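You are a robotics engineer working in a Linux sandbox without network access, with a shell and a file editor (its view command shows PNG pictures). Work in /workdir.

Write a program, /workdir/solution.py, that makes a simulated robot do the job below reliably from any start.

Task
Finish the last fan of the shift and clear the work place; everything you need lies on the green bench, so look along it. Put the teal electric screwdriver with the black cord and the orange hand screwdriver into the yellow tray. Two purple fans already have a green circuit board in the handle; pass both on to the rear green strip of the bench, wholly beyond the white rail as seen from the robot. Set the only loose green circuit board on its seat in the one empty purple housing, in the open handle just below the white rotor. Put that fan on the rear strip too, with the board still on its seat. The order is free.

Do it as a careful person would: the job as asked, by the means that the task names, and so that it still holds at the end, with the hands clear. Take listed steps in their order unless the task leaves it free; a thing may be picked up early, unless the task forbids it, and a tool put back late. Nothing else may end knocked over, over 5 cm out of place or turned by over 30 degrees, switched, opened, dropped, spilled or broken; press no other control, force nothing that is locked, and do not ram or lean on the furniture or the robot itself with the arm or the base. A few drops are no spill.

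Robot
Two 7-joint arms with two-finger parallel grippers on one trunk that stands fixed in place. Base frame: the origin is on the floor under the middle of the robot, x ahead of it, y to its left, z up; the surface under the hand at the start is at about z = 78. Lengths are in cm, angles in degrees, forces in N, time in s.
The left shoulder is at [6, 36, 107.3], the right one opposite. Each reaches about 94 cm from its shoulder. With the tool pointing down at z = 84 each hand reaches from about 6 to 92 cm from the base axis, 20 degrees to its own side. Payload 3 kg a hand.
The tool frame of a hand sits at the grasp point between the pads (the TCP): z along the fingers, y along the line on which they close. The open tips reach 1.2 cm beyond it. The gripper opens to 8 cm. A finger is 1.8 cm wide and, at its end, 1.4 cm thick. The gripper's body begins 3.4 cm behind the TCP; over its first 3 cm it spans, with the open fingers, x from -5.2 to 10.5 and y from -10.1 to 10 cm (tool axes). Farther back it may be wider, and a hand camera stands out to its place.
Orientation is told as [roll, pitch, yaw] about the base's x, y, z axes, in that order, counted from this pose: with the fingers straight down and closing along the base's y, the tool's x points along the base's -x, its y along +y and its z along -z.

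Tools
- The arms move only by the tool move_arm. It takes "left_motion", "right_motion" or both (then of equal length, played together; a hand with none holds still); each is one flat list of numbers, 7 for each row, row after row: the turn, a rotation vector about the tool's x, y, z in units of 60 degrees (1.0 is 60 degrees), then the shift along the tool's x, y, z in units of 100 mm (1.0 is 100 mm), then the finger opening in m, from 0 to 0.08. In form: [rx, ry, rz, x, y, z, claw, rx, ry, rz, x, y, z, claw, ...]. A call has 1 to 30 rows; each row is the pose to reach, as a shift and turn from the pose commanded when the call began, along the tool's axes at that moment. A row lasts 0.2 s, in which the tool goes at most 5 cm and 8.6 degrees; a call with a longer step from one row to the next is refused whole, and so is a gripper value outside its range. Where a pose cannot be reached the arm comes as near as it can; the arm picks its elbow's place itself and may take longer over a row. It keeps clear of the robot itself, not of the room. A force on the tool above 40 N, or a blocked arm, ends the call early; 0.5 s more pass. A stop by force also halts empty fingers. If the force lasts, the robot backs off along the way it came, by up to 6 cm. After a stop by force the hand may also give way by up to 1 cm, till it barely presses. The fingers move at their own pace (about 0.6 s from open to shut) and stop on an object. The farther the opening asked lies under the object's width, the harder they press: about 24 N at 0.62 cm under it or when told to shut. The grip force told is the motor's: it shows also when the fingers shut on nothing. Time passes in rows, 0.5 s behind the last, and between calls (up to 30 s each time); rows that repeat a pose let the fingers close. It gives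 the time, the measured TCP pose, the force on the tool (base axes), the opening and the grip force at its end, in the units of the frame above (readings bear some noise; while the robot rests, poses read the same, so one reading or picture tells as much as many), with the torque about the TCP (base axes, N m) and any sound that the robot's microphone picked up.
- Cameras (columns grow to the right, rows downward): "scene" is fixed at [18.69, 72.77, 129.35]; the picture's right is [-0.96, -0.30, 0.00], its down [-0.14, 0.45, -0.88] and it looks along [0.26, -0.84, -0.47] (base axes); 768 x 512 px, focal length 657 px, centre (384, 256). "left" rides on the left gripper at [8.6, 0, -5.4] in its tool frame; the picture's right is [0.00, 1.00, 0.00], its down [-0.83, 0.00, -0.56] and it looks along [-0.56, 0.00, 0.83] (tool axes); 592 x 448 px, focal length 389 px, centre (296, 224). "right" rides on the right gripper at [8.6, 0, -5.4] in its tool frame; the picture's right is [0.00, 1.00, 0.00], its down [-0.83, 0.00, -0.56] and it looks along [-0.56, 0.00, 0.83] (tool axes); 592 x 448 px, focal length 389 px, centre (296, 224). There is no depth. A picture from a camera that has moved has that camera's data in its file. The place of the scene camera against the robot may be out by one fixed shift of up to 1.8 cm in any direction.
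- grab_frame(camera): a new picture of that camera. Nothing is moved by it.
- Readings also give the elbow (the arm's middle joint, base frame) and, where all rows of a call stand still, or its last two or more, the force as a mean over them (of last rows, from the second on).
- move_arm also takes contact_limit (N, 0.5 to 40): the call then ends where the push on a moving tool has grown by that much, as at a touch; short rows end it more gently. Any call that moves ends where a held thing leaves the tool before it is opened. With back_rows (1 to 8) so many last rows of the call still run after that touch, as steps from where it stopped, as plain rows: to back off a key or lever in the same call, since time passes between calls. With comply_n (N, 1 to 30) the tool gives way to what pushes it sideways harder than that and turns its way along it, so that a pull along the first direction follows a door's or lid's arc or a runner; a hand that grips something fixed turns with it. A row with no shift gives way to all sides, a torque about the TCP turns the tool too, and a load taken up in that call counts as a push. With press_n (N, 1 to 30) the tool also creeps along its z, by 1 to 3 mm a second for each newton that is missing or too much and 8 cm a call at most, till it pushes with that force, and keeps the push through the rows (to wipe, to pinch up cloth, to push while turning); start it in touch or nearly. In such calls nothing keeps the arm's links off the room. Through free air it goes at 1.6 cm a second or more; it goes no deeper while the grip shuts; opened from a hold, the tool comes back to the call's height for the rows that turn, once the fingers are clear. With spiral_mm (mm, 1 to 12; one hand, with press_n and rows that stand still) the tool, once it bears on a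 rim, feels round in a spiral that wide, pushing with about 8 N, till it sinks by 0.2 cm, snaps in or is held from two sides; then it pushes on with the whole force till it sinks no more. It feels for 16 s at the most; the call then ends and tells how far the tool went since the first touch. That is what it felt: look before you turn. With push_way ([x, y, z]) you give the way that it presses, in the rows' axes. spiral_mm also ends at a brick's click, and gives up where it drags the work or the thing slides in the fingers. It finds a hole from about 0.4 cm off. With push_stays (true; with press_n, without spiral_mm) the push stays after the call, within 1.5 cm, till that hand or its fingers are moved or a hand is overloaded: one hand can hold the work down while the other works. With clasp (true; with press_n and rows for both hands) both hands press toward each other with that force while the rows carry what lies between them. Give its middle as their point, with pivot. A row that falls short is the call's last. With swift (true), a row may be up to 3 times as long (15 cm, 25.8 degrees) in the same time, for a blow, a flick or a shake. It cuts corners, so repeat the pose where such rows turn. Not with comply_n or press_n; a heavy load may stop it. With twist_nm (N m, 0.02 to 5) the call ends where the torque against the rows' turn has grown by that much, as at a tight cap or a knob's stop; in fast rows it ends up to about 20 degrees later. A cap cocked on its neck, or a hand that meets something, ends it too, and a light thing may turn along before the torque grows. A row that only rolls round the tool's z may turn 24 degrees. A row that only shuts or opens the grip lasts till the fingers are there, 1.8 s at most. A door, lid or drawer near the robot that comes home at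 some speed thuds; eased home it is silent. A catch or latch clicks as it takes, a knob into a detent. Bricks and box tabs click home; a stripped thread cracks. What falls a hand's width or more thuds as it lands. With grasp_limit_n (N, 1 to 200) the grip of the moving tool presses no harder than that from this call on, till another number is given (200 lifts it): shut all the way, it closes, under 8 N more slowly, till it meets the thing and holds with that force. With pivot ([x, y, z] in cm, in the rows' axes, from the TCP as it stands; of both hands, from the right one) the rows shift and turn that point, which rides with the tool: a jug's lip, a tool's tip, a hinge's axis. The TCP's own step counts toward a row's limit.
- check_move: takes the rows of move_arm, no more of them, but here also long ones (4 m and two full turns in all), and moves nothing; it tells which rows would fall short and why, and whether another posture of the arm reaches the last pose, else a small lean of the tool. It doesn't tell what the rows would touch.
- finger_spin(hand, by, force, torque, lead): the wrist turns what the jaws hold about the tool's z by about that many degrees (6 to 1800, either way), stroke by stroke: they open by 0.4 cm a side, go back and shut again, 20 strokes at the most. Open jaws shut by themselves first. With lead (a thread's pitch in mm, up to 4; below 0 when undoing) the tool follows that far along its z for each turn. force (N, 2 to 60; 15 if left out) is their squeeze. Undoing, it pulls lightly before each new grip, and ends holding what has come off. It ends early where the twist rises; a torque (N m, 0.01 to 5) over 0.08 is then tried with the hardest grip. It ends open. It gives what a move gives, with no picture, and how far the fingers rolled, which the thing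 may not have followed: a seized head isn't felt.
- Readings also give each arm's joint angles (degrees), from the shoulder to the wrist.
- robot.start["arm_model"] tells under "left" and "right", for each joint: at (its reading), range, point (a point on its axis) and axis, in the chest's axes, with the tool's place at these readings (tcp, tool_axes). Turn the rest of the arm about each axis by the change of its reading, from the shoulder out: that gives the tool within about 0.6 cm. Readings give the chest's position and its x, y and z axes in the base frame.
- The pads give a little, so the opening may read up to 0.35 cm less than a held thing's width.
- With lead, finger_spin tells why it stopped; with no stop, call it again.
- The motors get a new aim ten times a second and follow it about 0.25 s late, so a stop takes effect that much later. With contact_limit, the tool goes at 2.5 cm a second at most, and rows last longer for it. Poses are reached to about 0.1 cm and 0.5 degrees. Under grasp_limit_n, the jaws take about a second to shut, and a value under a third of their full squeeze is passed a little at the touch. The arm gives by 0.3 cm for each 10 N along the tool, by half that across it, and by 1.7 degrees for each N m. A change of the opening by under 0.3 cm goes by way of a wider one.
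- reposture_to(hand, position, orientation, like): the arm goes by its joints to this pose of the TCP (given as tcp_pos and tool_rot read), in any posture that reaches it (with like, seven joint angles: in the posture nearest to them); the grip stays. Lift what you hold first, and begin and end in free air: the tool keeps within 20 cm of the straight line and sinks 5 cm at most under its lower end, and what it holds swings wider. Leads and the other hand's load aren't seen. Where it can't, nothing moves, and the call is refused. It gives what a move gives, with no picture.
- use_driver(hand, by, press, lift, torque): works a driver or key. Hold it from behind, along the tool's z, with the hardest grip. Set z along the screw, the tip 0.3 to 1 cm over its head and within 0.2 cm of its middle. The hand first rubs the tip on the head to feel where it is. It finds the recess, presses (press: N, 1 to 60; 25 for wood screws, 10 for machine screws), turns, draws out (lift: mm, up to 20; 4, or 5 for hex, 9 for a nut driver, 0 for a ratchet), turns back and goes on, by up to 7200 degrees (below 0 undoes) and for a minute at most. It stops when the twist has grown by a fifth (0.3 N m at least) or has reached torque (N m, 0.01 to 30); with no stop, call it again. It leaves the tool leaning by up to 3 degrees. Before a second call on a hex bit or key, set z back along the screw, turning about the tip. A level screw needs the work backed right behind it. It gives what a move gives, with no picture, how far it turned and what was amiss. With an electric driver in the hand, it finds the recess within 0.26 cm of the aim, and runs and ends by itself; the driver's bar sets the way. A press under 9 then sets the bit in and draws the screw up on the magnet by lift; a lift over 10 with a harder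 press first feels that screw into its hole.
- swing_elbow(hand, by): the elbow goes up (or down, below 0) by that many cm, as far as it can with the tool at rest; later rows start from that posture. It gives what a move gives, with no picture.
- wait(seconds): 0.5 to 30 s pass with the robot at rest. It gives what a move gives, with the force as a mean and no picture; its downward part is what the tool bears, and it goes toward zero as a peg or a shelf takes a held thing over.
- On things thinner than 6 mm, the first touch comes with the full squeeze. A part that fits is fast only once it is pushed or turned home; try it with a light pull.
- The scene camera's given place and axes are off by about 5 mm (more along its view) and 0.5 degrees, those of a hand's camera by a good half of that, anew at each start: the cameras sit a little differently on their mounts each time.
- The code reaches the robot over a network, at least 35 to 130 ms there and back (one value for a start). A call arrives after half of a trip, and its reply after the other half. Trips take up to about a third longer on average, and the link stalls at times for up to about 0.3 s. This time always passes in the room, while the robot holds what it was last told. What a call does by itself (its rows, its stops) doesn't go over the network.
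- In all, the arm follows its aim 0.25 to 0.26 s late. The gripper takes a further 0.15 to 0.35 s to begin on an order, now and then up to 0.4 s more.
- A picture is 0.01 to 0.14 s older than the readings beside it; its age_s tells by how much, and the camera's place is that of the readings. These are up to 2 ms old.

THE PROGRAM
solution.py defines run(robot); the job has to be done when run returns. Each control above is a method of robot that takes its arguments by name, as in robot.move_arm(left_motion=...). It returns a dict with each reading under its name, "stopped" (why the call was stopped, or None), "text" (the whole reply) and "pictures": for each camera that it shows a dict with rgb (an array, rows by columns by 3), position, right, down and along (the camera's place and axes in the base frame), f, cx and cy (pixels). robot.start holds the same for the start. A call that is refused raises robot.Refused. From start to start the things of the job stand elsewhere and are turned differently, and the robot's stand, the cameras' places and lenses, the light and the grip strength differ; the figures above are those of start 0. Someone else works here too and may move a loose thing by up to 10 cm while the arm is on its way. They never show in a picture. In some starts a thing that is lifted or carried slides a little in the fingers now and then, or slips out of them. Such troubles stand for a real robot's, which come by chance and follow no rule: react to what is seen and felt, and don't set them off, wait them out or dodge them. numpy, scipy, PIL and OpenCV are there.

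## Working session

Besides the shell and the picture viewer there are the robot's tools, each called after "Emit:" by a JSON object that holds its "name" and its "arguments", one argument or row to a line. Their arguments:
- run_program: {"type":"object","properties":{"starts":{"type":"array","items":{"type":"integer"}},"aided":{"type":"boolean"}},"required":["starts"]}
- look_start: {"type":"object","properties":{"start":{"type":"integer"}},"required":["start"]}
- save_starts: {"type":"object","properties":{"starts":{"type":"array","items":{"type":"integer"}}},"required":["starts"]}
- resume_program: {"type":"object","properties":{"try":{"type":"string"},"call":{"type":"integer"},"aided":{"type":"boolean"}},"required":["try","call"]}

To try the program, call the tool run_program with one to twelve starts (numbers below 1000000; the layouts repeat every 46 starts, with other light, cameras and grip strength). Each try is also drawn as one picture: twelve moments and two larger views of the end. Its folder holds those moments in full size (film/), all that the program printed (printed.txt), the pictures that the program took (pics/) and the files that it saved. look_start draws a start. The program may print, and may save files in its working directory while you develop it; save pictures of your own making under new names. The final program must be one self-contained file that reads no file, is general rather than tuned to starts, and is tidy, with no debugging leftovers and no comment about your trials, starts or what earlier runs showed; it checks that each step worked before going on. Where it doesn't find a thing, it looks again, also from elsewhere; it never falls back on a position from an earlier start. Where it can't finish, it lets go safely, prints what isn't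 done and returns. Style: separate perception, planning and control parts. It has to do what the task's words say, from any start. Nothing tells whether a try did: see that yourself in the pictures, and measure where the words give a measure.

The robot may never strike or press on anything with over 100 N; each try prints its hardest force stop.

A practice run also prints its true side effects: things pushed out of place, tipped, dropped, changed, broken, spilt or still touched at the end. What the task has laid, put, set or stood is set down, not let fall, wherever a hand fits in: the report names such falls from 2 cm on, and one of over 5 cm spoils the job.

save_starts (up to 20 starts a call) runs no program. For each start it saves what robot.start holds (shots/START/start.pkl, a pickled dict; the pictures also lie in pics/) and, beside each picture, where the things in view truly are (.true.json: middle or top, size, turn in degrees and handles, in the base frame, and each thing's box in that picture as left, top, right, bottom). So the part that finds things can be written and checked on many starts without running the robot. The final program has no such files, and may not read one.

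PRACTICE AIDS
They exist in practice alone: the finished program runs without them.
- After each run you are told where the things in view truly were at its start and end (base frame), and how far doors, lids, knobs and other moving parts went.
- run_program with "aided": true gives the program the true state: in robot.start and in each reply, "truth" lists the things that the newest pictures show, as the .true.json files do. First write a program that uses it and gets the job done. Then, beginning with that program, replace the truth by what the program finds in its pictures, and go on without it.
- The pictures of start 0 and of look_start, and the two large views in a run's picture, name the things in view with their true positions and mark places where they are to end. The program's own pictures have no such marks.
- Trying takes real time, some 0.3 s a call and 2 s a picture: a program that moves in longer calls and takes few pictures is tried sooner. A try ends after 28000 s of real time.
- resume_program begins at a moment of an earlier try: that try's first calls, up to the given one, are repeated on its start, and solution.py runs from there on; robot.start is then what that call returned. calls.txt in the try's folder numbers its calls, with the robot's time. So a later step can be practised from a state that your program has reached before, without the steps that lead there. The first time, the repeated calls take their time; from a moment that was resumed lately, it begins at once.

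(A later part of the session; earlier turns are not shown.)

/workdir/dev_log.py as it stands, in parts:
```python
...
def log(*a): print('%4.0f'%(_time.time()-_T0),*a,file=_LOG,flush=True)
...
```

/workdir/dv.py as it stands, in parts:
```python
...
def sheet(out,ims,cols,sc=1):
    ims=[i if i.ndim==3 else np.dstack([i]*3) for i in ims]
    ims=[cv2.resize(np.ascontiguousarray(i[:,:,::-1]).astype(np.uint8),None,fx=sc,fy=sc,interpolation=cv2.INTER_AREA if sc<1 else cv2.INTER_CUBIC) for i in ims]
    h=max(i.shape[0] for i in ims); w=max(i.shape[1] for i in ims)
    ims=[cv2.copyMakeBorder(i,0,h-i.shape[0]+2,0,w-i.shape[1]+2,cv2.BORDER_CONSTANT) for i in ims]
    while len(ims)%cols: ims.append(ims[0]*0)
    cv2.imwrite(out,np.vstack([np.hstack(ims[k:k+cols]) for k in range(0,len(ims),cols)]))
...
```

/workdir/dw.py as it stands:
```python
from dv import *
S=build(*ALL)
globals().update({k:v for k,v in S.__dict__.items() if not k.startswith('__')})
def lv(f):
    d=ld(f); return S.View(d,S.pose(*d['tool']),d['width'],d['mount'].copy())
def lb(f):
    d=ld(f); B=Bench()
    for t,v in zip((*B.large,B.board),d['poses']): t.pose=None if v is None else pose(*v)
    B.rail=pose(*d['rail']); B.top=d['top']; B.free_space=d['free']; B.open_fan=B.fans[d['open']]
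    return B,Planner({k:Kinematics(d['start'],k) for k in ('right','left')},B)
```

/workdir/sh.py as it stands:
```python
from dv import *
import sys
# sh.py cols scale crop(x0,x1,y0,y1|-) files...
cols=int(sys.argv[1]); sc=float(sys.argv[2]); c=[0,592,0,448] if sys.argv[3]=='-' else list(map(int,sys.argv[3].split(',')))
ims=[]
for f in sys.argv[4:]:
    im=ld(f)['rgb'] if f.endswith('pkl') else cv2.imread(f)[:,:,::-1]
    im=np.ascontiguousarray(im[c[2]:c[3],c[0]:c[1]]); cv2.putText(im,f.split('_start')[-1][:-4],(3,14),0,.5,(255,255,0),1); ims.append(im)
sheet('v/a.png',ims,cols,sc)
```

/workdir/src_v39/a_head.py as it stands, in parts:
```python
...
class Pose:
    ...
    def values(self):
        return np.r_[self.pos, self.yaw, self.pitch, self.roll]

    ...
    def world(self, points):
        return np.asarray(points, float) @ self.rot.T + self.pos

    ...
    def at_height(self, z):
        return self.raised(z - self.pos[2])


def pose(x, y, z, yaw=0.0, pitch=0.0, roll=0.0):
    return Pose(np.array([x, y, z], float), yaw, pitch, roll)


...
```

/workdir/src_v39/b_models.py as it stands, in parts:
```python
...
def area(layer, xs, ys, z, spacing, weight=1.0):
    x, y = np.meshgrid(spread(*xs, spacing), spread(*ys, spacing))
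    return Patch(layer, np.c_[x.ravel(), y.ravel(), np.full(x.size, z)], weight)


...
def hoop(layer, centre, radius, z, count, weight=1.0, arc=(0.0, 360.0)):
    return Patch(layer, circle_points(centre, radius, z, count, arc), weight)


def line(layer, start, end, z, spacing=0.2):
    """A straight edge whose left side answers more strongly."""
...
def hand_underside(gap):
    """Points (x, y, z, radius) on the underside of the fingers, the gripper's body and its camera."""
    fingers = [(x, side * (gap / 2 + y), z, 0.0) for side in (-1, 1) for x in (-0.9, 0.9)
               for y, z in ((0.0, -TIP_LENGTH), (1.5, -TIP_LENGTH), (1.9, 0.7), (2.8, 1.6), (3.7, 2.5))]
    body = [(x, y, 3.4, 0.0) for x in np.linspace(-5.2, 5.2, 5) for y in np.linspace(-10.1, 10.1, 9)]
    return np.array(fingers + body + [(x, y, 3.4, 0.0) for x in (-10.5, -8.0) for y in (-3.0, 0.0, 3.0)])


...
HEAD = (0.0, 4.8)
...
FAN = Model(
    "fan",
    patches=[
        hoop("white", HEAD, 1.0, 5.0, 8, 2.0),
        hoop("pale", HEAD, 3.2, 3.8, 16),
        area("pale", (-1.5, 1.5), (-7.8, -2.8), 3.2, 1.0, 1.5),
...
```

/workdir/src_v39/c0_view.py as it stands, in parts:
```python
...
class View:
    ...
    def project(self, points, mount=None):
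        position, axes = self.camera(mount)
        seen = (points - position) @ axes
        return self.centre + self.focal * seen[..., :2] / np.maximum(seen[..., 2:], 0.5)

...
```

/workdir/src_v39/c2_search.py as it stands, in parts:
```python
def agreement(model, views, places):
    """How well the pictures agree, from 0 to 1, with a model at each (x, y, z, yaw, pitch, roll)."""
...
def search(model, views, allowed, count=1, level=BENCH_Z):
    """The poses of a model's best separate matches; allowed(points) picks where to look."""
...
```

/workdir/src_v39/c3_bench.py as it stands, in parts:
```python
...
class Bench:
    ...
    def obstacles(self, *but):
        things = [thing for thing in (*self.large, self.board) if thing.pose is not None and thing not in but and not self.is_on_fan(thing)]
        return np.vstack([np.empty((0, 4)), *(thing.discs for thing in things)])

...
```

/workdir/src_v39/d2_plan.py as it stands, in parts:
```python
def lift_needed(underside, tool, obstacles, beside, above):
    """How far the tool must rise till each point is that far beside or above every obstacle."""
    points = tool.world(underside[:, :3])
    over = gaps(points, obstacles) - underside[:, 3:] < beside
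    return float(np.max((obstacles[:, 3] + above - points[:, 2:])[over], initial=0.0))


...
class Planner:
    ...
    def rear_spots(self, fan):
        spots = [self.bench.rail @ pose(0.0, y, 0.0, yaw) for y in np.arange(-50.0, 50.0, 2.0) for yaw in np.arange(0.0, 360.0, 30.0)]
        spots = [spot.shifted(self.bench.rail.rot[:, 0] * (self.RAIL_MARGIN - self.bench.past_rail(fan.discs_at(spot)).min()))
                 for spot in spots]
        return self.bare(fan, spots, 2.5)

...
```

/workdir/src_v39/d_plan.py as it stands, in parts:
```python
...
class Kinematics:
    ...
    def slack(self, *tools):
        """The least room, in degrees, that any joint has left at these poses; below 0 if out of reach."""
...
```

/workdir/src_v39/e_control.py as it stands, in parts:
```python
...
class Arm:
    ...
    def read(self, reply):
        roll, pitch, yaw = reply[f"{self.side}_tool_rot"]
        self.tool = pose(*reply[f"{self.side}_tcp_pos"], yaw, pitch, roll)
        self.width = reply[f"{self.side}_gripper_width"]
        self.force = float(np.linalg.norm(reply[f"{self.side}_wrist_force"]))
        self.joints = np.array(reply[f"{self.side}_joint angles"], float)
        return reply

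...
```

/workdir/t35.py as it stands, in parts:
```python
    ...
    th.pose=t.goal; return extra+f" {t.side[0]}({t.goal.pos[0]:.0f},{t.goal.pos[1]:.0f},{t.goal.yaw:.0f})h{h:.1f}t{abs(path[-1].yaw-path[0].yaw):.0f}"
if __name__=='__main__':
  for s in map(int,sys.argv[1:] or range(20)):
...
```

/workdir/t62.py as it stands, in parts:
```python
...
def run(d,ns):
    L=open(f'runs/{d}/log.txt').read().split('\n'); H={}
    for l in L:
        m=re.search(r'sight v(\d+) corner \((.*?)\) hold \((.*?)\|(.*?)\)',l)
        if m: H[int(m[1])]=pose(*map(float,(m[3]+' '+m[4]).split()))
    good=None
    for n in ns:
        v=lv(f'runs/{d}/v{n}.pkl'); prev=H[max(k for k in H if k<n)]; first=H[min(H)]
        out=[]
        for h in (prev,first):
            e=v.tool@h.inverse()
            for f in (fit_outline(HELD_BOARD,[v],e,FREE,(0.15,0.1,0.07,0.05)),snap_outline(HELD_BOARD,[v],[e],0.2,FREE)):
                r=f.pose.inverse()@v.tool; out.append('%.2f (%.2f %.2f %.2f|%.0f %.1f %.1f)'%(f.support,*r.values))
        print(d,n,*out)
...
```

View /workdir/v/b.png

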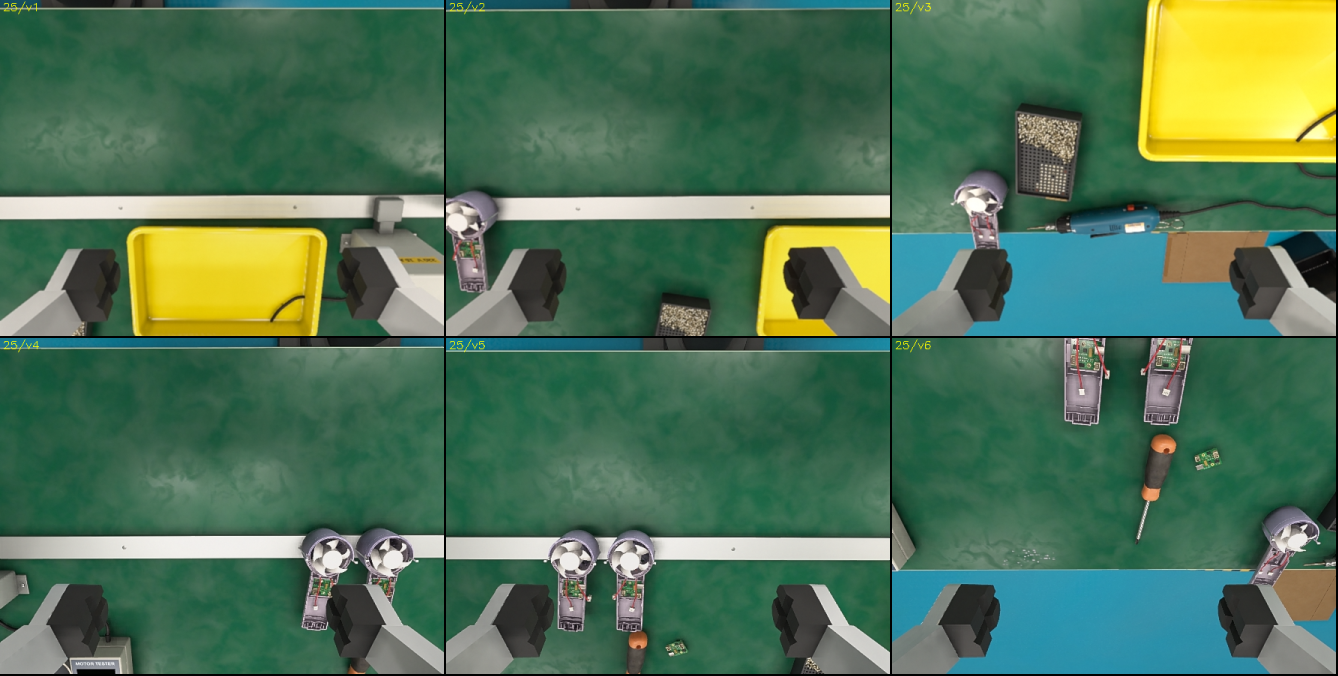

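View /workdir/runs/041_start25/pics/000_scene.png

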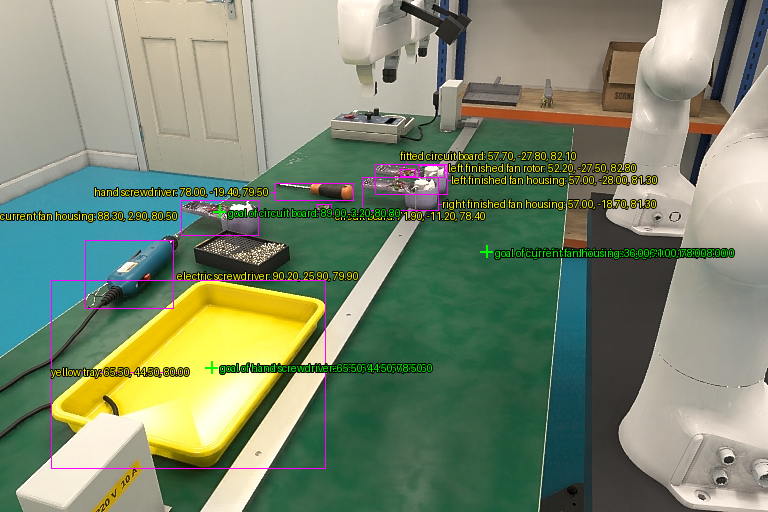

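```bash
cd /workdir && grep -E "bring|pursue  (last|board)|confirm.*fan fit|seat_board" runs/040_start20/log.txt | head -24 | cut -c1-190; echo; grep -E "bring|TROUBLE|seat_board|carry|confirm.*circuit" runs/040_start21/log.txt | sed -n 6,32p | cut -c1-200
```

```text
  76    confirm v7 fan fit0.96(68.11 32.97 78.80|-95.9 0.0 0.0) moved 1.0
  82    confirm v8 fan fit0.96(68.06 23.75 78.80|-92.9 0.0 0.0) moved 1.0
  89    confirm v9 fan fit0.98(38.29 11.34 78.00|-87.8 0.0 0.0) moved 0.3
 103    confirm v11 fan fit0.98(68.11 32.99 78.80|-96.0 0.0 0.0) moved 0.0
 104 > bring  fan(68.11 32.99 78.80|-96.0 0.0 0.0) left g(0.00 -4.60 3.00|90.0 -0.0 0.0) -> (86.68 34.04 78.00|-89.8 -0.0 0.0)
 196    confirm v13 fan fit0.96(86.66 34.13 78.00|-90.2 0.0 0.0) moved 0.1
 200    confirm v14 fan fit0.97(68.08 23.70 78.80|-92.9 0.0 0.0) moved 0.1
 200 > bring  fan(68.08 23.70 78.80|-92.9 0.0 0.0) left g(0.00 -4.60 3.00|-90.0 -0.0 0.0) -> (86.72 22.04 78.00|-89.8 -0.0 0.0)
 280    confirm v16 fan fit0.98(86.93 22.15 78.00|-89.4 0.0 0.0) moved 0.2
 280 > pursue  board onto its seat 
 288    confirm v17 fan fit0.99(38.29 11.32 78.00|-87.8 0.0 0.0) moved 0.0
 293 > bring  fan(38.29 11.32 78.00|-87.8 0.0 0.0) right g(0.00 -4.60 3.00|-90.0 -0.0 0.0) -> (41.29 2.32 78.00|-87.8 -0.0 0.0)
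 369    confirm v20 fan fit0.95(41.45 2.40 78.00|-87.5 0.0 0.0) moved 0.2
 433 > seat_board  right False
1040    confirm v49 fan fit0.94(44.58 -0.18 78.00|-64.0 0.0 0.0) moved 0.1
1056 > pursue  last fan onto the rear strip 
1061    confirm v52 fan fit0.92(44.56 -0.18 78.00|-64.0 0.0 0.0) moved 0.0
1062 > bring  fan(44.56 -0.18 78.00|-64.0 0.0 0.0) None
1062  ! bring Impasse no hand has a way to move the fan
1079 > bring  hand screwdriver(50.60 33.25 78.00|92.2 0.0 0.0) right g(-4.30 0.00 1.90|0.0 -0.0 0.0) -> (63.13 -32.05 78.30|-76.4 -0.0 0.0)
1204 > bring  electric screwdriver(34.76 -20.95 78.00|96.9 0.0 0.0) right g(-0.75 0.00 1.90|0.0 12.0 0.0) -> (56.60 -36.52 78.30|113.5 -0.0 0.0)
1360    confirm v63 fan fit0.97(86.65 34.14 78.00|-90.2 0.0 0.0) moved 0.0
1365    confirm v64 fan fit0.96(86.93 22.10 78.00|-89.4 0.0 0.0) moved 0.0
1365 > pursue  board onto its seat 

 350    confirm v18 circuit board fit0.99(57.17 18.94 78.44|159.1 12.0 0.0) moved 0.0
 351 > bring  fan(43.51 13.39 78.00|160.5 0.0 0.0) right g(0.00 -4.60 3.00|-90.0 -0.0 0.0) -> (40.51 16.39 78.00|160.5 -0.0 0.0)
 387    carry n 4 z 83.2..83.2 mid [43.0, 20.0, 83.0] w 4.19
 425    confirm v21 circuit board fit0.99(57.22 18.93 78.44|159.1 12.0 0.0) moved 0.0
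 474    confirm v26 circuit board fit0.99(57.20 18.94 78.44|158.9 12.0 0.0) moved 0.0
 486 > seat_board  right False
 513    carry n 10 z 81.1..85.5 mid [50.0, 18.0, 85.0] w 0.91
 523  ! seat_board Slipped the held thing left the fingers
 523    TROUBLE Slipped the held thing left the fingers (51.02 18.14 81.88|-20.3 5.9 0.1) [73, 52, -30, 85, 36, 55, 50]
 538    confirm v31 circuit board fit0.99(51.26 18.58 78.44|160.1 12.0 0.0) moved 1.7
 538 > bring  fan(40.40 16.45 78.00|159.9 0.0 0.0) right g(0.00 -4.60 3.00|-90.0 -0.0 0.0) -> (40.40 10.45 78.00|159.9 -0.0 0.0)
 565    carry n 5 z 83.2..83.2 mid [42.0, 18.0, 83.0] w 4.2
 579  ! bring Slipped the held thing left the fingers
 579    TROUBLE Slipped the held thing left the fingers (41.83 14.87 83.40|70.0 -0.2 -0.1) [75, 34, -21, 111, 19, 38, -27]
 603    confirm v34 circuit board fit0.99(51.27 18.56 78.44|160.0 12.0 0.0) moved 0.0
 604 > bring  fan(40.53 12.18 78.00|160.4 0.0 0.0) right g(0.00 -4.60 3.00|-90.0 -0.0 0.0) -> (37.53 24.18 78.00|160.4 -0.0 0.0)
 631    carry n 8 z 83.2..83.2 mid [40.0, 23.0, 83.0] w 4.2
 672    confirm v37 circuit board fit0.99(51.26 18.57 78.44|160.0 12.0 0.0) moved 0.0
 676    confirm v38 circuit board fit0.99(51.23 18.56 78.44|160.0 12.0 0.0) moved 0.0
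 686    TROUBLE Trouble the views of the board do not agree (52.00 18.95 84.74|29.9 -0.8 -0.3) [73, 49, -29, 85, 27, 52, 6]
 699    confirm v42 circuit board None moved -1.0
 706    confirm v44 circuit board fit0.97(58.42 20.87 78.44|-147.2 12.0 0.0) moved 0.1
 710    confirm v45 circuit board fit0.99(58.42 20.90 78.44|-147.2 12.0 0.0) moved 0.0
 725 > seat_board  right False
 757  ! seat_board Trouble the circuit board cannot be carried there
 757    TROUBLE Trouble the circuit board cannot be carried there (58.84 21.97 81.14|33.1 -2.9 -3.0) [65, 67, -30, 58, 28, 60, 5]
 757    carry n 2 z 83.6..83.6 mid [59.0, 22.0, 84.0] w 0.92
```

```bash
cd /workdir && grep -A60 "pursue  electric" runs/040_start24/log.txt | head -52 | grep -v "yellow tray" | cut -c1-200
```

```text
1019 > pursue  electric screwdriver into the tray 
1031    confirm v49 electric screwdriver fit0.84(29.74 -25.99 78.00|97.0 0.0 0.0) moved 0.2
1031 > bring  electric screwdriver(29.74 -25.99 78.00|97.0 0.0 0.0) left g(-0.75 0.00 1.90|180.0 -0.0 0.0) -> (29.74 -7.99 78.00|97.0 -0.0 0.0)
1050    still v50 0.26 (0.04 0.04 0.00|0.1 -0.0 0.0)
1077    carry n 11 z 82.1..82.1 mid [30.0, -18.0, 82.0] w 5.03
1122    STOP left (29.65 -8.44 79.85|-82.9 0.1 0.1) F 3 stopped in row 1 (left hand): the force on the tool changed by as much as was asked; the commanded pose now li
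1122    release at (29.65 -8.44 79.85|-82.9 0.1 0.1) w 5.03 F 2.9
1147    confirm v52 electric screwdriver fit0.85(29.58 -7.64 78.00|96.9 0.0 0.0) moved 0.4
1147 > bring  electric screwdriver(29.58 -7.64 78.00|96.9 0.0 0.0) right g(-0.75 0.00 1.90|0.0 -0.0 0.0) -> (52.46 -38.51 78.30|155.4 -0.0 0.0)
1167    still v53 0.49 (0.02 0.04 0.00|-0.0 -0.0 0.0)
1193    carry n 22 z 83.5..84.5 mid [42.0, -24.0, 84.0] w 5.01
1200    STOP right (29.56 -8.41 83.27|96.7 0.3 0.0) F 0 stopped in row 4 (right hand): the held thing left the tool; the commanded pose is now the measured one
1200  ! bring Slipped the held thing left the fingers
1200    TROUBLE Slipped the held thing left the fingers (29.56 -8.41 83.27|96.7 0.3 0.0) [35, 2, 14, 162, -2, 16, -46]
1200    release at (29.56 -8.41 83.27|96.7 0.3 0.0) w 0.02 F 0.2
1222    confirm v55 electric screwdriver fit0.82(29.33 -7.89 78.00|97.3 0.0 0.0) moved 0.3
1222 > bring  electric screwdriver(29.33 -7.89 78.00|97.3 0.0 0.0) right g(-0.75 0.00 1.90|0.0 -0.0 0.0) -> (52.44 -38.53 78.30|155.4 -0.0 0.0)
1232    still v56 0.52 (-0.02 0.03 0.00|-0.1 -0.0 0.0)
1246    carry n 22 z 83.5..84.5 mid [42.0, -24.0, 84.0] w 5.03
1329    STOP right (42.80 -25.77 84.52|130.5 -0.2 0.0) F 2 stopped in row 14 (right hand): the force on the tool changed by as much as was asked; the commanded pose now 
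1329  ! bring Touched stopped in row 14 (right hand): the force on the tool changed by as much as was asked; the commanded pose now lies on the row's line, as far along as 
1329    TROUBLE Touched stopped in row 14 (right hand): the force on the tool changed by as much as was asked; the commanded pose now lies on the row's line, as far (42.80 -25.77 84.52|130.5 -0.2 0.0)
1329    carry n 13 z 85.5..86.5 mid [36.0, -17.0, 86.0] w 5.16
1438    STOP right (29.55 -8.62 82.91|97.2 0.1 0.0) F 3 stopped in row 2 (right hand): the force on the tool changed by as much as was asked; the commanded pose now l
1438    release at (29.55 -8.62 82.91|97.2 0.1 0.0) w 5.08 F 2.7
1448    release at (29.47 -8.70 85.89|97.3 0.1 0.0) w 5.99 F 0.3
1461    confirm v58 electric screwdriver fit0.76(29.50 -7.58 78.00|95.7 0.0 0.0) moved 0.4
1461 > bring  electric screwdriver(29.50 -7.58 78.00|95.7 0.0 0.0) right g(-0.75 0.00 1.90|0.0 -0.0 0.0) -> (52.40 -40.03 78.30|157.4 -0.0 0.0)
1467    still v59 0.46 (0.02 -0.04 0.00|-0.1 -0.0 0.0)
1481    STOP right (29.52 -8.38 80.43|95.7 0.0 -0.2) F 1 stopped in row 2 (right hand): the force on the tool changed by as much as was asked; the commanded pose now l
1481  ! bring Touched stopped in row 2 (right hand): the force on the tool changed by as much as was asked; the commanded pose now lies on the row's line, as far along as t
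1481    TROUBLE Touched stopped in row 2 (right hand): the force on the tool changed by as much as was asked; the commanded pose now lies on the row's line, as far  (29.52 -8.38 80.43|95.7 0.0 -0.2) [
1481    release at (29.52 -8.38 80.43|95.7 0.0 -0.2) w 6.97 F 0.9
1512    confirm v61 electric screwdriver fit0.79(29.53 -7.56 78.00|95.5 0.0 0.0) moved 0.0
1512 > bring  electric screwdriver(29.53 -7.56 78.00|95.5 0.0 0.0) right g(-0.75 0.00 1.90|0.0 -0.0 0.0) -> (52.42 -40.21 78.30|157.4 -0.0 0.0)
1518    still v62 0.46 (0.03 0.01 0.00|0.1 -0.0 0.0)
1533    carry n 22 z 83.5..84.5 mid [42.0, -25.0, 84.0] w 5.06
1594    STOP right (53.21 -40.38 80.82|157.6 -0.4 0.1) F 4 stopped in row 2 (right hand): the force on the tool changed by as much as was asked; the commanded pose now l
1594    release at (53.21 -40.38 80.82|157.6 -0.4 0.1) w 5.05 F 3.9
1610    confirm v64 electric screwdriver fit0.48(53.27 -39.11 78.00|156.2 0.0 0.0) moved 1.4
1611 > pursue  first finished fan onto the rear strip 
1620    confirm v65 fan fit0.97(81.45 27.94 78.00|-89.8 0.0 0.0) moved 0.1
1620 > pursue  second finished fan onto the rear strip 
1624    confirm v66 fan fit0.96(81.56 16.18 78.00|-89.3 0.0 0.0) moved 0.1
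1624 > pursue  board onto its seat 
1628    confirm v67 fan fit0.97(81.57 -0.01 78.00|-89.9 0.0 0.0) moved 0.0
```

```bash
cd /workdir && cat > t51.py <<'E'
from dw import *
import sys
def ortho(v,P,z,xs=(-14,10),ys=(-5,5),s=45):
    X,Y=np.meshgrid(np.arange(xs[0],xs[1],1/s),np.arange(ys[1],ys[0],-1/s))
    px=v.project(P.world(np.stack([X,Y,np.full(X.shape,z)],-1))).astype(np.float32)
    im=cv2.remap(v.rgb,px[...,0],px[...,1],cv2.INTER_CUBIC)
    for x in range(xs[0],xs[1]):
        cv2.line(im,(int((x-xs[0])*s),0),(int((x-xs[0])*s),10),(255,255,0),1); cv2.putText(im,str(x),(int((x-xs[0])*s)+2,22),0,.4,(255,255,0),1)
    for x in (-1.65,0.15): cv2.line(im,(int((x-xs[0])*s),0),(int((x-xs[0])*s),im.shape[0]),(255,0,255),1)
    return im
d='runs/040_start24/'
ims=[ortho(lv(d+f'v{n}.pkl'),pose(*p),1.9,(-8,8),(-4.5,4.5),40) for n,p in ((49,(29.74,-25.99,78,97)),(55,(29.33,-7.89,78,97.3)),(58,(29.5,-7.58,78,95.7)),(61,(29.53,-7.56,78,95.5)))]
sheet('v/a.png',ims,2,1)
E
python t51.py
```

```text
(no output)
```

View /workdir/v/a.png

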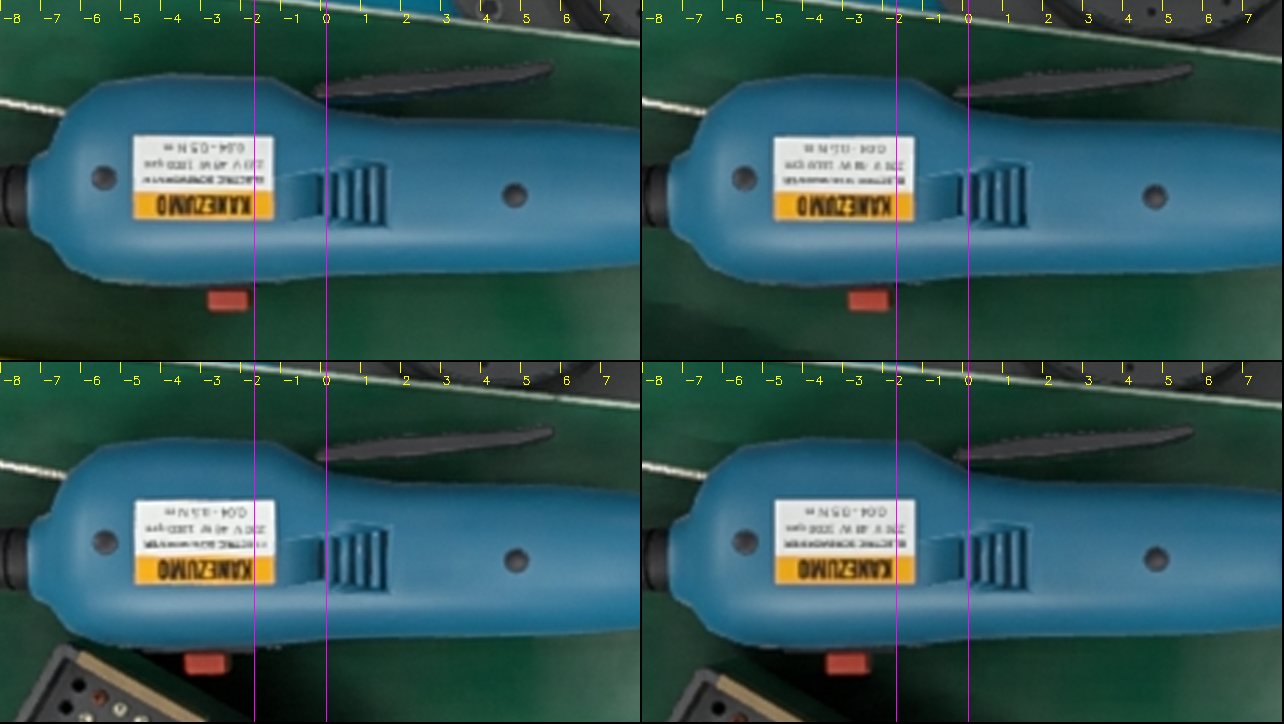

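```bash
cd /workdir && python sh.py 3 0.7 - runs/040_start24/v{51,54,57,60,63,73}.pkl; ls runs/040_start24/film
```

```text
00_0s.png
01_23s.png
02_62s.png
03_103s.png
04_135s.png
05_179s.png
06_236s.png
07_294s.png
08_376s.png
09_530s.png
10_656s.png
11_808s.png
```

View /workdir/v/a.png

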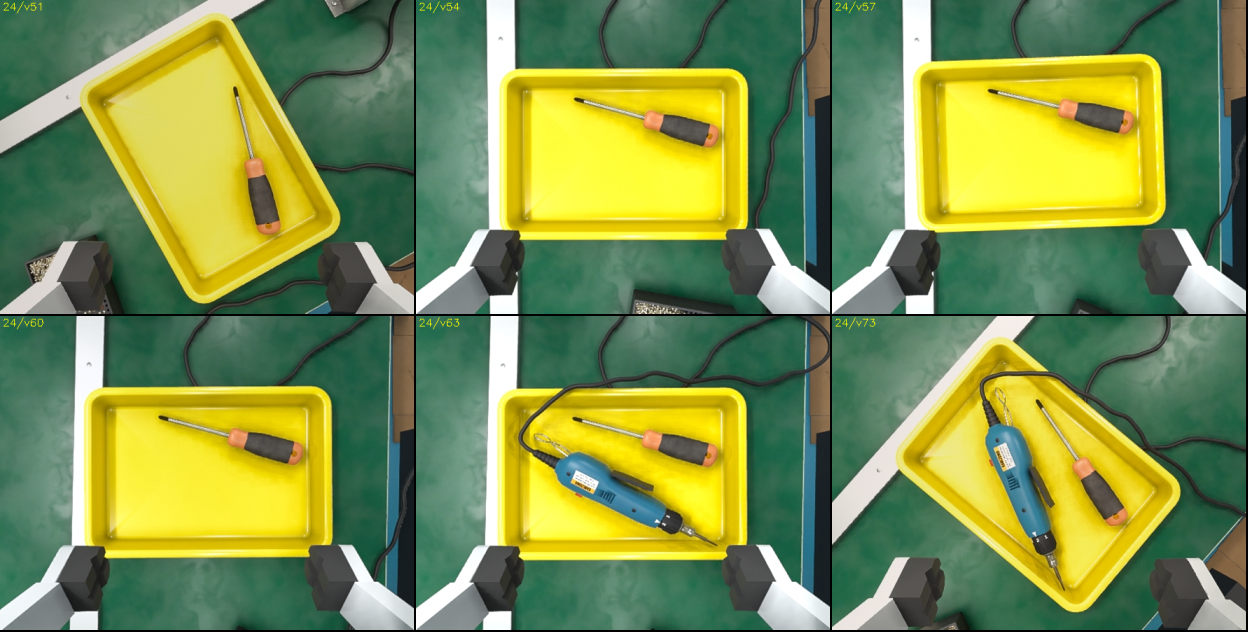

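```bash
cd /workdir && grep -A45 "> seat_board" runs/040_start20/log.txt | grep -E "sight|seated|STOP" | sed 's/hold ([^)]*)//' | cut -c1-150; cat > t52.py <<'E'
from dw import *
B,P=lb('runs/040_start20/b52.pkl')
f=B.open_fan
print(B.screw_box.pose.values)
for gs in FAN.grips:
  for g in gs:
    t=f.pose@g.pose
    print(g.opening,g.pose.values.round(1),lift_needed(hand_underside(g.opening),t,B.obstacles(f),.3,.3),[round(P.reaches[s].slack(t,t.at_height(90)),1) for s in P.reaches])
print(len(P.rear_spots(f)))
E
python t52.py;  python sh.py 3 0.7 - runs/040_start20/v{20,40,52}.pkl
```

```text
 495    sight v30 corner (0.18 -1.88 5.44|1.0 29.8 8.9)  fan (0.03 -0.03 -0.01|0.2 -0.0 0.0) F 0.9
 506    sight v31 corner (0.11 -2.01 3.82|0.1 29.7 8.0)  fan (-0.04 0.03 0.01|0.4 -0.0 0.0) F 0.4
 542    sight v32 corner (0.36 -2.21 3.17|-6.7 19.3 7.6)  fan (1.04 0.02 0.04|7.2 -0.0 0.0) F 0.9
 559    sight v33 corner (0.25 -2.20 3.04|-7.7 19.6 9.2)  fan (0.93 0.16 -0.03|7.6 -0.0 0.0) F 1.4
 576    sight v34 corner (0.41 -2.23 3.13|-7.0 19.6 7.7)  fan (0.88 0.15 0.01|7.1 -0.0 0.0) F 0.5
 609    sight v35 corner (0.30 -2.19 3.04|-5.2 20.0 7.4)  fan (1.02 0.10 0.03|5.5 -0.0 0.0) F 0.4
 629    sight v36 corner (1.41 -2.14 3.08|-1.5 19.8 8.8)  fan (0.09 0.02 0.00|0.8 -0.0 0.0) F 1.2
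 679    sight v37 corner (1.65 -2.11 3.34|1.1 17.2 8.5)  fan (0.01 0.16 -0.01|-1.2 -0.0 0.0) F 0.6
 772    sight v38 corner (2.08 -2.54 3.80|1.1 -5.6 0.9)  fan (-0.10 0.45 0.02|-1.3 -0.0 0.0) F 1.2
 796    sight v39 corner (1.91 -2.39 3.84|0.4 -5.2 -0.5)  fan (-0.05 0.24 0.02|-0.5 -0.0 0.0) F 0.4
 816    sight v40 corner (1.89 -2.28 3.61|-1.3 -0.9 -0.1)  fan (-0.01 0.15 -0.05|0.9 -0.0 0.0) F 0.8
 834    sight v41 corner (1.84 -2.22 3.61|0.3 -0.0 -0.4)  fan (-0.05 0.06 0.02|-0.5 -0.0 0.0) F 0.5
 849    sight v42 corner (1.82 -2.27 3.63|1.0 0.1 -0.7)  fan (0.01 0.16 0.00|-0.5 -0.0 0.0) F 0.5
 863    sight v43 corner (1.90 -2.21 3.56|0.5 0.3 -0.1)  fan (-0.05 0.04 -0.00|-0.5 -0.0 0.0) F 0.7
 877    sight v44 corner (1.67 -2.15 3.56|-0.1 0.4 -1.0)  fan (-0.03 0.07 0.01|0.5 -0.0 0.0) F 0.9
 895    sight v45 corner (1.56 -2.53 3.65|-2.5 -0.8 0.9)  fan (0.26 0.27 -0.01|2.1 -0.0 0.0) F 0.5
 943    sight v46 corner (1.83 -2.24 3.16|-0.4 4.2 7.5)  fan (-0.09 0.21 -0.09|0.5 -0.0 0.0) F 1.3
 997    sight v47 corner (1.85 -2.23 3.27|0.5 2.4 -0.8)  fan (0.04 0.10 0.00|-0.7 -0.0 0.0) F 0.7
 997    seated False (0.07 -0.06 0.25|0.5 2.4 -0.8)
1016    sight v48 corner (1.82 -2.26 3.23|-0.2 2.1 -0.7)  fan (-0.01 0.18 0.00|-0.6 -0.0 0.0) F 1.2
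1016    seated True (0.05 -0.07 0.20|-0.2 2.1 -0.7)
1016    seated True (0.05 -0.07 0.20|-0.2 2.1 -0.7)
1056    seated True (-0.06 -0.02 0.04|0.4 0.9 0.3)
[ 48.375 -10.125  78.     79.      0.      0.   ]
6.2 [  0.   -4.6   3.  -90.   -0.    0. ] 1.5 [np.float64(27.3), np.float64(33.5)]
6.2 [ 0.  -4.6  3.  90.  -0.   0. ] 1.5 [np.float64(27.3), np.float64(33.5)]
5.1000000000000005 [  0.   -4.6   3.  -90.   -0.    0. ] 1.5 [np.float64(27.3), np.float64(33.5)]
5.1000000000000005 [ 0.  -4.6  3.  90.  -0.   0. ] 1.5 [np.float64(27.3), np.float64(33.5)]
5.1000000000000005 [  0.   -6.3   3.  -90.   -0.    0. ] 1.5 [np.float64(24.2), np.float64(32.6)]
5.1000000000000005 [ 0.  -6.3  3.  90.  -0.   0. ] 1.5 [np.float64(24.2), np.float64(32.6)]
382
```

View /workdir/v/a.png

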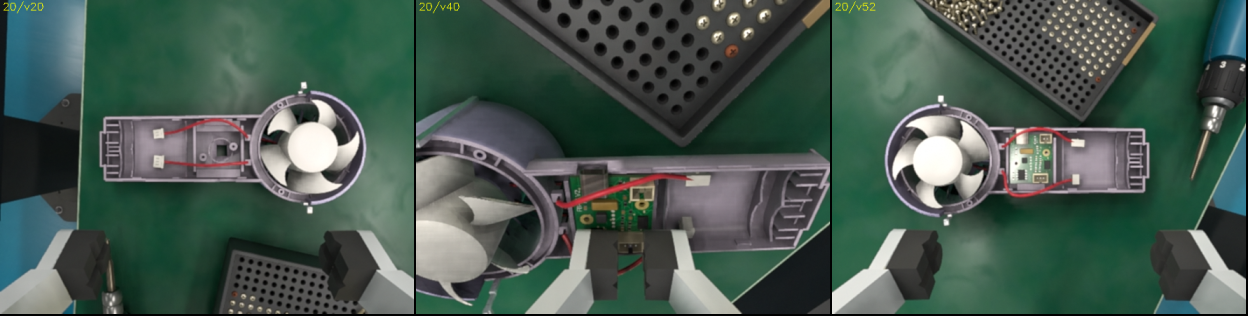

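```bash
cd /workdir && cat > t53.py <<'E'
import glob,re
for f in sorted(glob.glob('runs/03[6-9]_start*/log.txt')+glob.glob('runs/040_start*/log.txt')):
    L=open(f).read().split('> seat_board')[1:]
    for part in L:
        if 'False' not in part.split('\n')[0]: continue
        out=[]
        for l in part.split('\n'):
            m=re.search(r'sight v\d+ corner \((\S+) (\S+) (\S+)\|(\S+) (\S+) \S+\).*fan \((\S+) ',l)
            if m and 14<float(m[5])<24: out.append('%s/%s'%(m[6],m[3]))
            if 'lead_crosses' in l: out.append(l.split()[-1][0])
            if m and float(m[5])<10 or 'TROUBLE' in l: break
        if len(out)>2: print(f[5:-8].replace('_start','/'),' '.join(out))
E
python t53.py
```

```text
036/46 0.23/3.12 0.22/2.98 0.19/3.11 T
036/50 0.28/3.16 0.15/3.09 0.20/3.04 T
036/58 0.31/3.16 0.27/3.08 0.13/3.18 T
036/59 0.17/3.06 0.06/3.11 T
036/61 0.24/3.12 0.08/3.10 T
036/62 0.36/3.13 0.23/3.13 0.09/3.14 F 0.61/3.10 0.20/3.01 0.15/3.00 T
036/64 0.27/3.13 0.08/3.15 T
036/65 0.20/3.03 0.21/3.14 0.22/3.09 T
037/104 0.22/3.13 0.04/3.11 F 0.19/2.96 0.19/3.07 0.03/3.09 T
037/105 0.50/3.09 0.30/3.09 0.09/3.18 T
037/16 0.13/3.09 F 0.33/3.17 0.23/3.03 0.23/2.98 T
037/17 0.23/3.09 0.25/3.17 0.03/3.09 T
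037/18 0.24/3.15 0.09/3.14 F 0.07/3.15 F 0.16/3.06 0.06/3.11 F
037/19 0.37/3.10 0.41/3.11 0.26/3.11 F 0.38/3.13 0.39/3.02 0.39/3.12 F 0.10/3.17 F
037/9 0.17/3.04 0.13/3.13 T
038/104 0.16/3.16 F 0.04/3.05 T
038/105 0.22/3.17 0.10/3.02 0.11/3.20 T
038/16 0.21/3.08 0.32/3.09 0.30/3.23 T
038/17 0.15/3.14 0.08/3.14 T
039/139 0.22/3.19 0.04/3.08 T
039/140 0.19/3.12 0.17/3.14 0.13/3.15 T
039/142 0.44/3.11 0.07/3.11 T
039/144 0.11/3.10 F 0.23/2.98 0.11/3.00 0.07/3.09 T
039/145 0.24/3.18 0.11/3.08 T
039/146 0.24/3.02 0.25/3.21 0.03/3.25 T
039/148 0.25/3.17 0.11/3.10 T
039/149 0.32/3.18 0.02/3.19 F 0.02/3.07 F 0.14/3.19 0.09/3.23 T
039/152 0.94/3.15 0.41/3.12 0.47/3.13 F 0.67/3.02 0.50/3.03 0.42/3.06 F 0.46/3.14 0.32/3.13 0.08/3.21 F
040/20 1.04/3.17 0.93/3.04 0.88/3.13 F 1.02/3.04 0.09/3.08 F 0.01/3.34 T
040/22 0.09/3.08 0.15/3.08 0.27/3.06 T
040/27 0.26/3.01 0.21/3.09 0.07/3.19 T
040/28 0.26/3.10 0.31/3.06 0.09/3.11 F 0.33/3.13 0.26/2.99 0.04/3.04 T
040/29 0.40/3.10 0.17/3.13 T
040/31 0.17/3.11 0.09/3.10 T
```

```bash
cd /workdir && cat > t54.py <<'E'
from dw import *
import glob,re,sys
from multiprocessing import Pool
def variants():
    P=FAN.patches
    un=[replace(p,layer='unpale') if p.layer=='bench' else p for p in P]
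    busy=[hoop('busy',HEAD,2.4,4.3,12,1.5),area('busy',(-1.8,1.8),(-2.4,1.0),3.3,0.9,1.0)]
    return {'old':FAN,'busy':replace(FAN,patches=P+busy),'un+busy':replace(FAN,patches=un+busy)}
def one(d):
    vs=[lv(f'{d}/v{n}.pkl') for n in range(1,7)]
    for v in vs: v.layers['unpale']=1-v.layers['pale']
    out=[]
    for n,m in variants().items():
        m=replace(m,pass_mark=0.0)
        ps=search(m,vs,lambda s:(s[:,0]>15)&(s[:,0]<100)&(abs(s[:,1])<90),6)
        sc=[agreement(m,vs,p.values[None])[0] for p in ps]
        out.append(' '.join('%.2f'%s+('(%.0f,%.0f)'%tuple(p.pos[:2]) if k in(2,3) else '') for k,(s,p) in enumerate(zip(sc,ps)) if k<4))
    return d[5:].replace('_start','/')+' | '+' | '.join(out)
if __name__=='__main__':
    ds=['runs/040_start%d'%s for s in (25,20,21,24,31)]+['runs/038_start%d'%s for s in (104,105,55)]+['runs/039_start%d'%s for s in (148,149)]
    for r in Pool(2).imap(one,ds): print(r)
E
time python t54.py
```

```text
040/25 | 0.85 0.82 0.76(50,65) 0.76(50,54) | 0.85 0.82 0.78(77,16) 0.75(57,-28) | 0.88 0.85 0.79(77,16) 0.78(89,2)
040/20 | 0.92 0.90 0.85(39,11) 0.76(66,21) | 0.91 0.90 0.83(38,11) 0.73(48,-8) | 0.92 0.90 0.90(69,24) 0.75(67,32)
040/21 | 0.99 0.94 0.93(68,38) 0.77(62,35) | 0.94 0.92 0.88(68,38) 0.79(48,-3) | 0.94 0.92 0.89(68,38) 0.81(47,-5)
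040/24 | 0.99 0.90 0.90(63,19) 0.75(65,55) | 0.94 0.90 0.88(63,19) 0.76(38,-0) | 0.94 0.90 0.89(64,19) 0.78(38,-0)
040/31 | 0.96 0.91 0.89(64,29) 0.78(63,-59) | 0.91 0.90 0.89(64,29) 0.74(35,11) | 0.91 0.90 0.89(64,29) 0.76(35,11)
038/104 | 0.92 0.91 0.91(30,8) 0.78(61,55) | 0.87 0.86 0.84(58,33) 0.71(57,22) | 0.88 0.86 0.84(58,33) 0.72(57,-59)
038/105 | 0.97 0.91 0.91(58,24) 0.77(61,55) | 0.89 0.88 0.87(58,33) 0.75(31,4) | 0.89 0.89 0.87(58,33) 0.78(30,4)
038/55 | 0.98 0.92 0.89(69,29) 0.77(40,13) | 0.94 0.88 0.88(69,29) 0.78(40,13) | 0.94 0.89 0.88(69,29) 0.80(48,-5)
039/148 | 0.95 0.90 0.87(58,24) 0.75(61,-54) | 0.91 0.88 0.86(58,24) 0.76(27,7) | 0.91 0.88 0.87(58,24) 0.78(27,7)
039/149 | 0.97 0.90 0.90(58,34) 0.78(61,-44) | 0.91 0.88 0.87(58,34) 0.80(33,15) | 0.91 0.89 0.88(58,34) 0.81(33,15)
real	0m32.920s
user	0m55.148s
sys	0m9.111s
```

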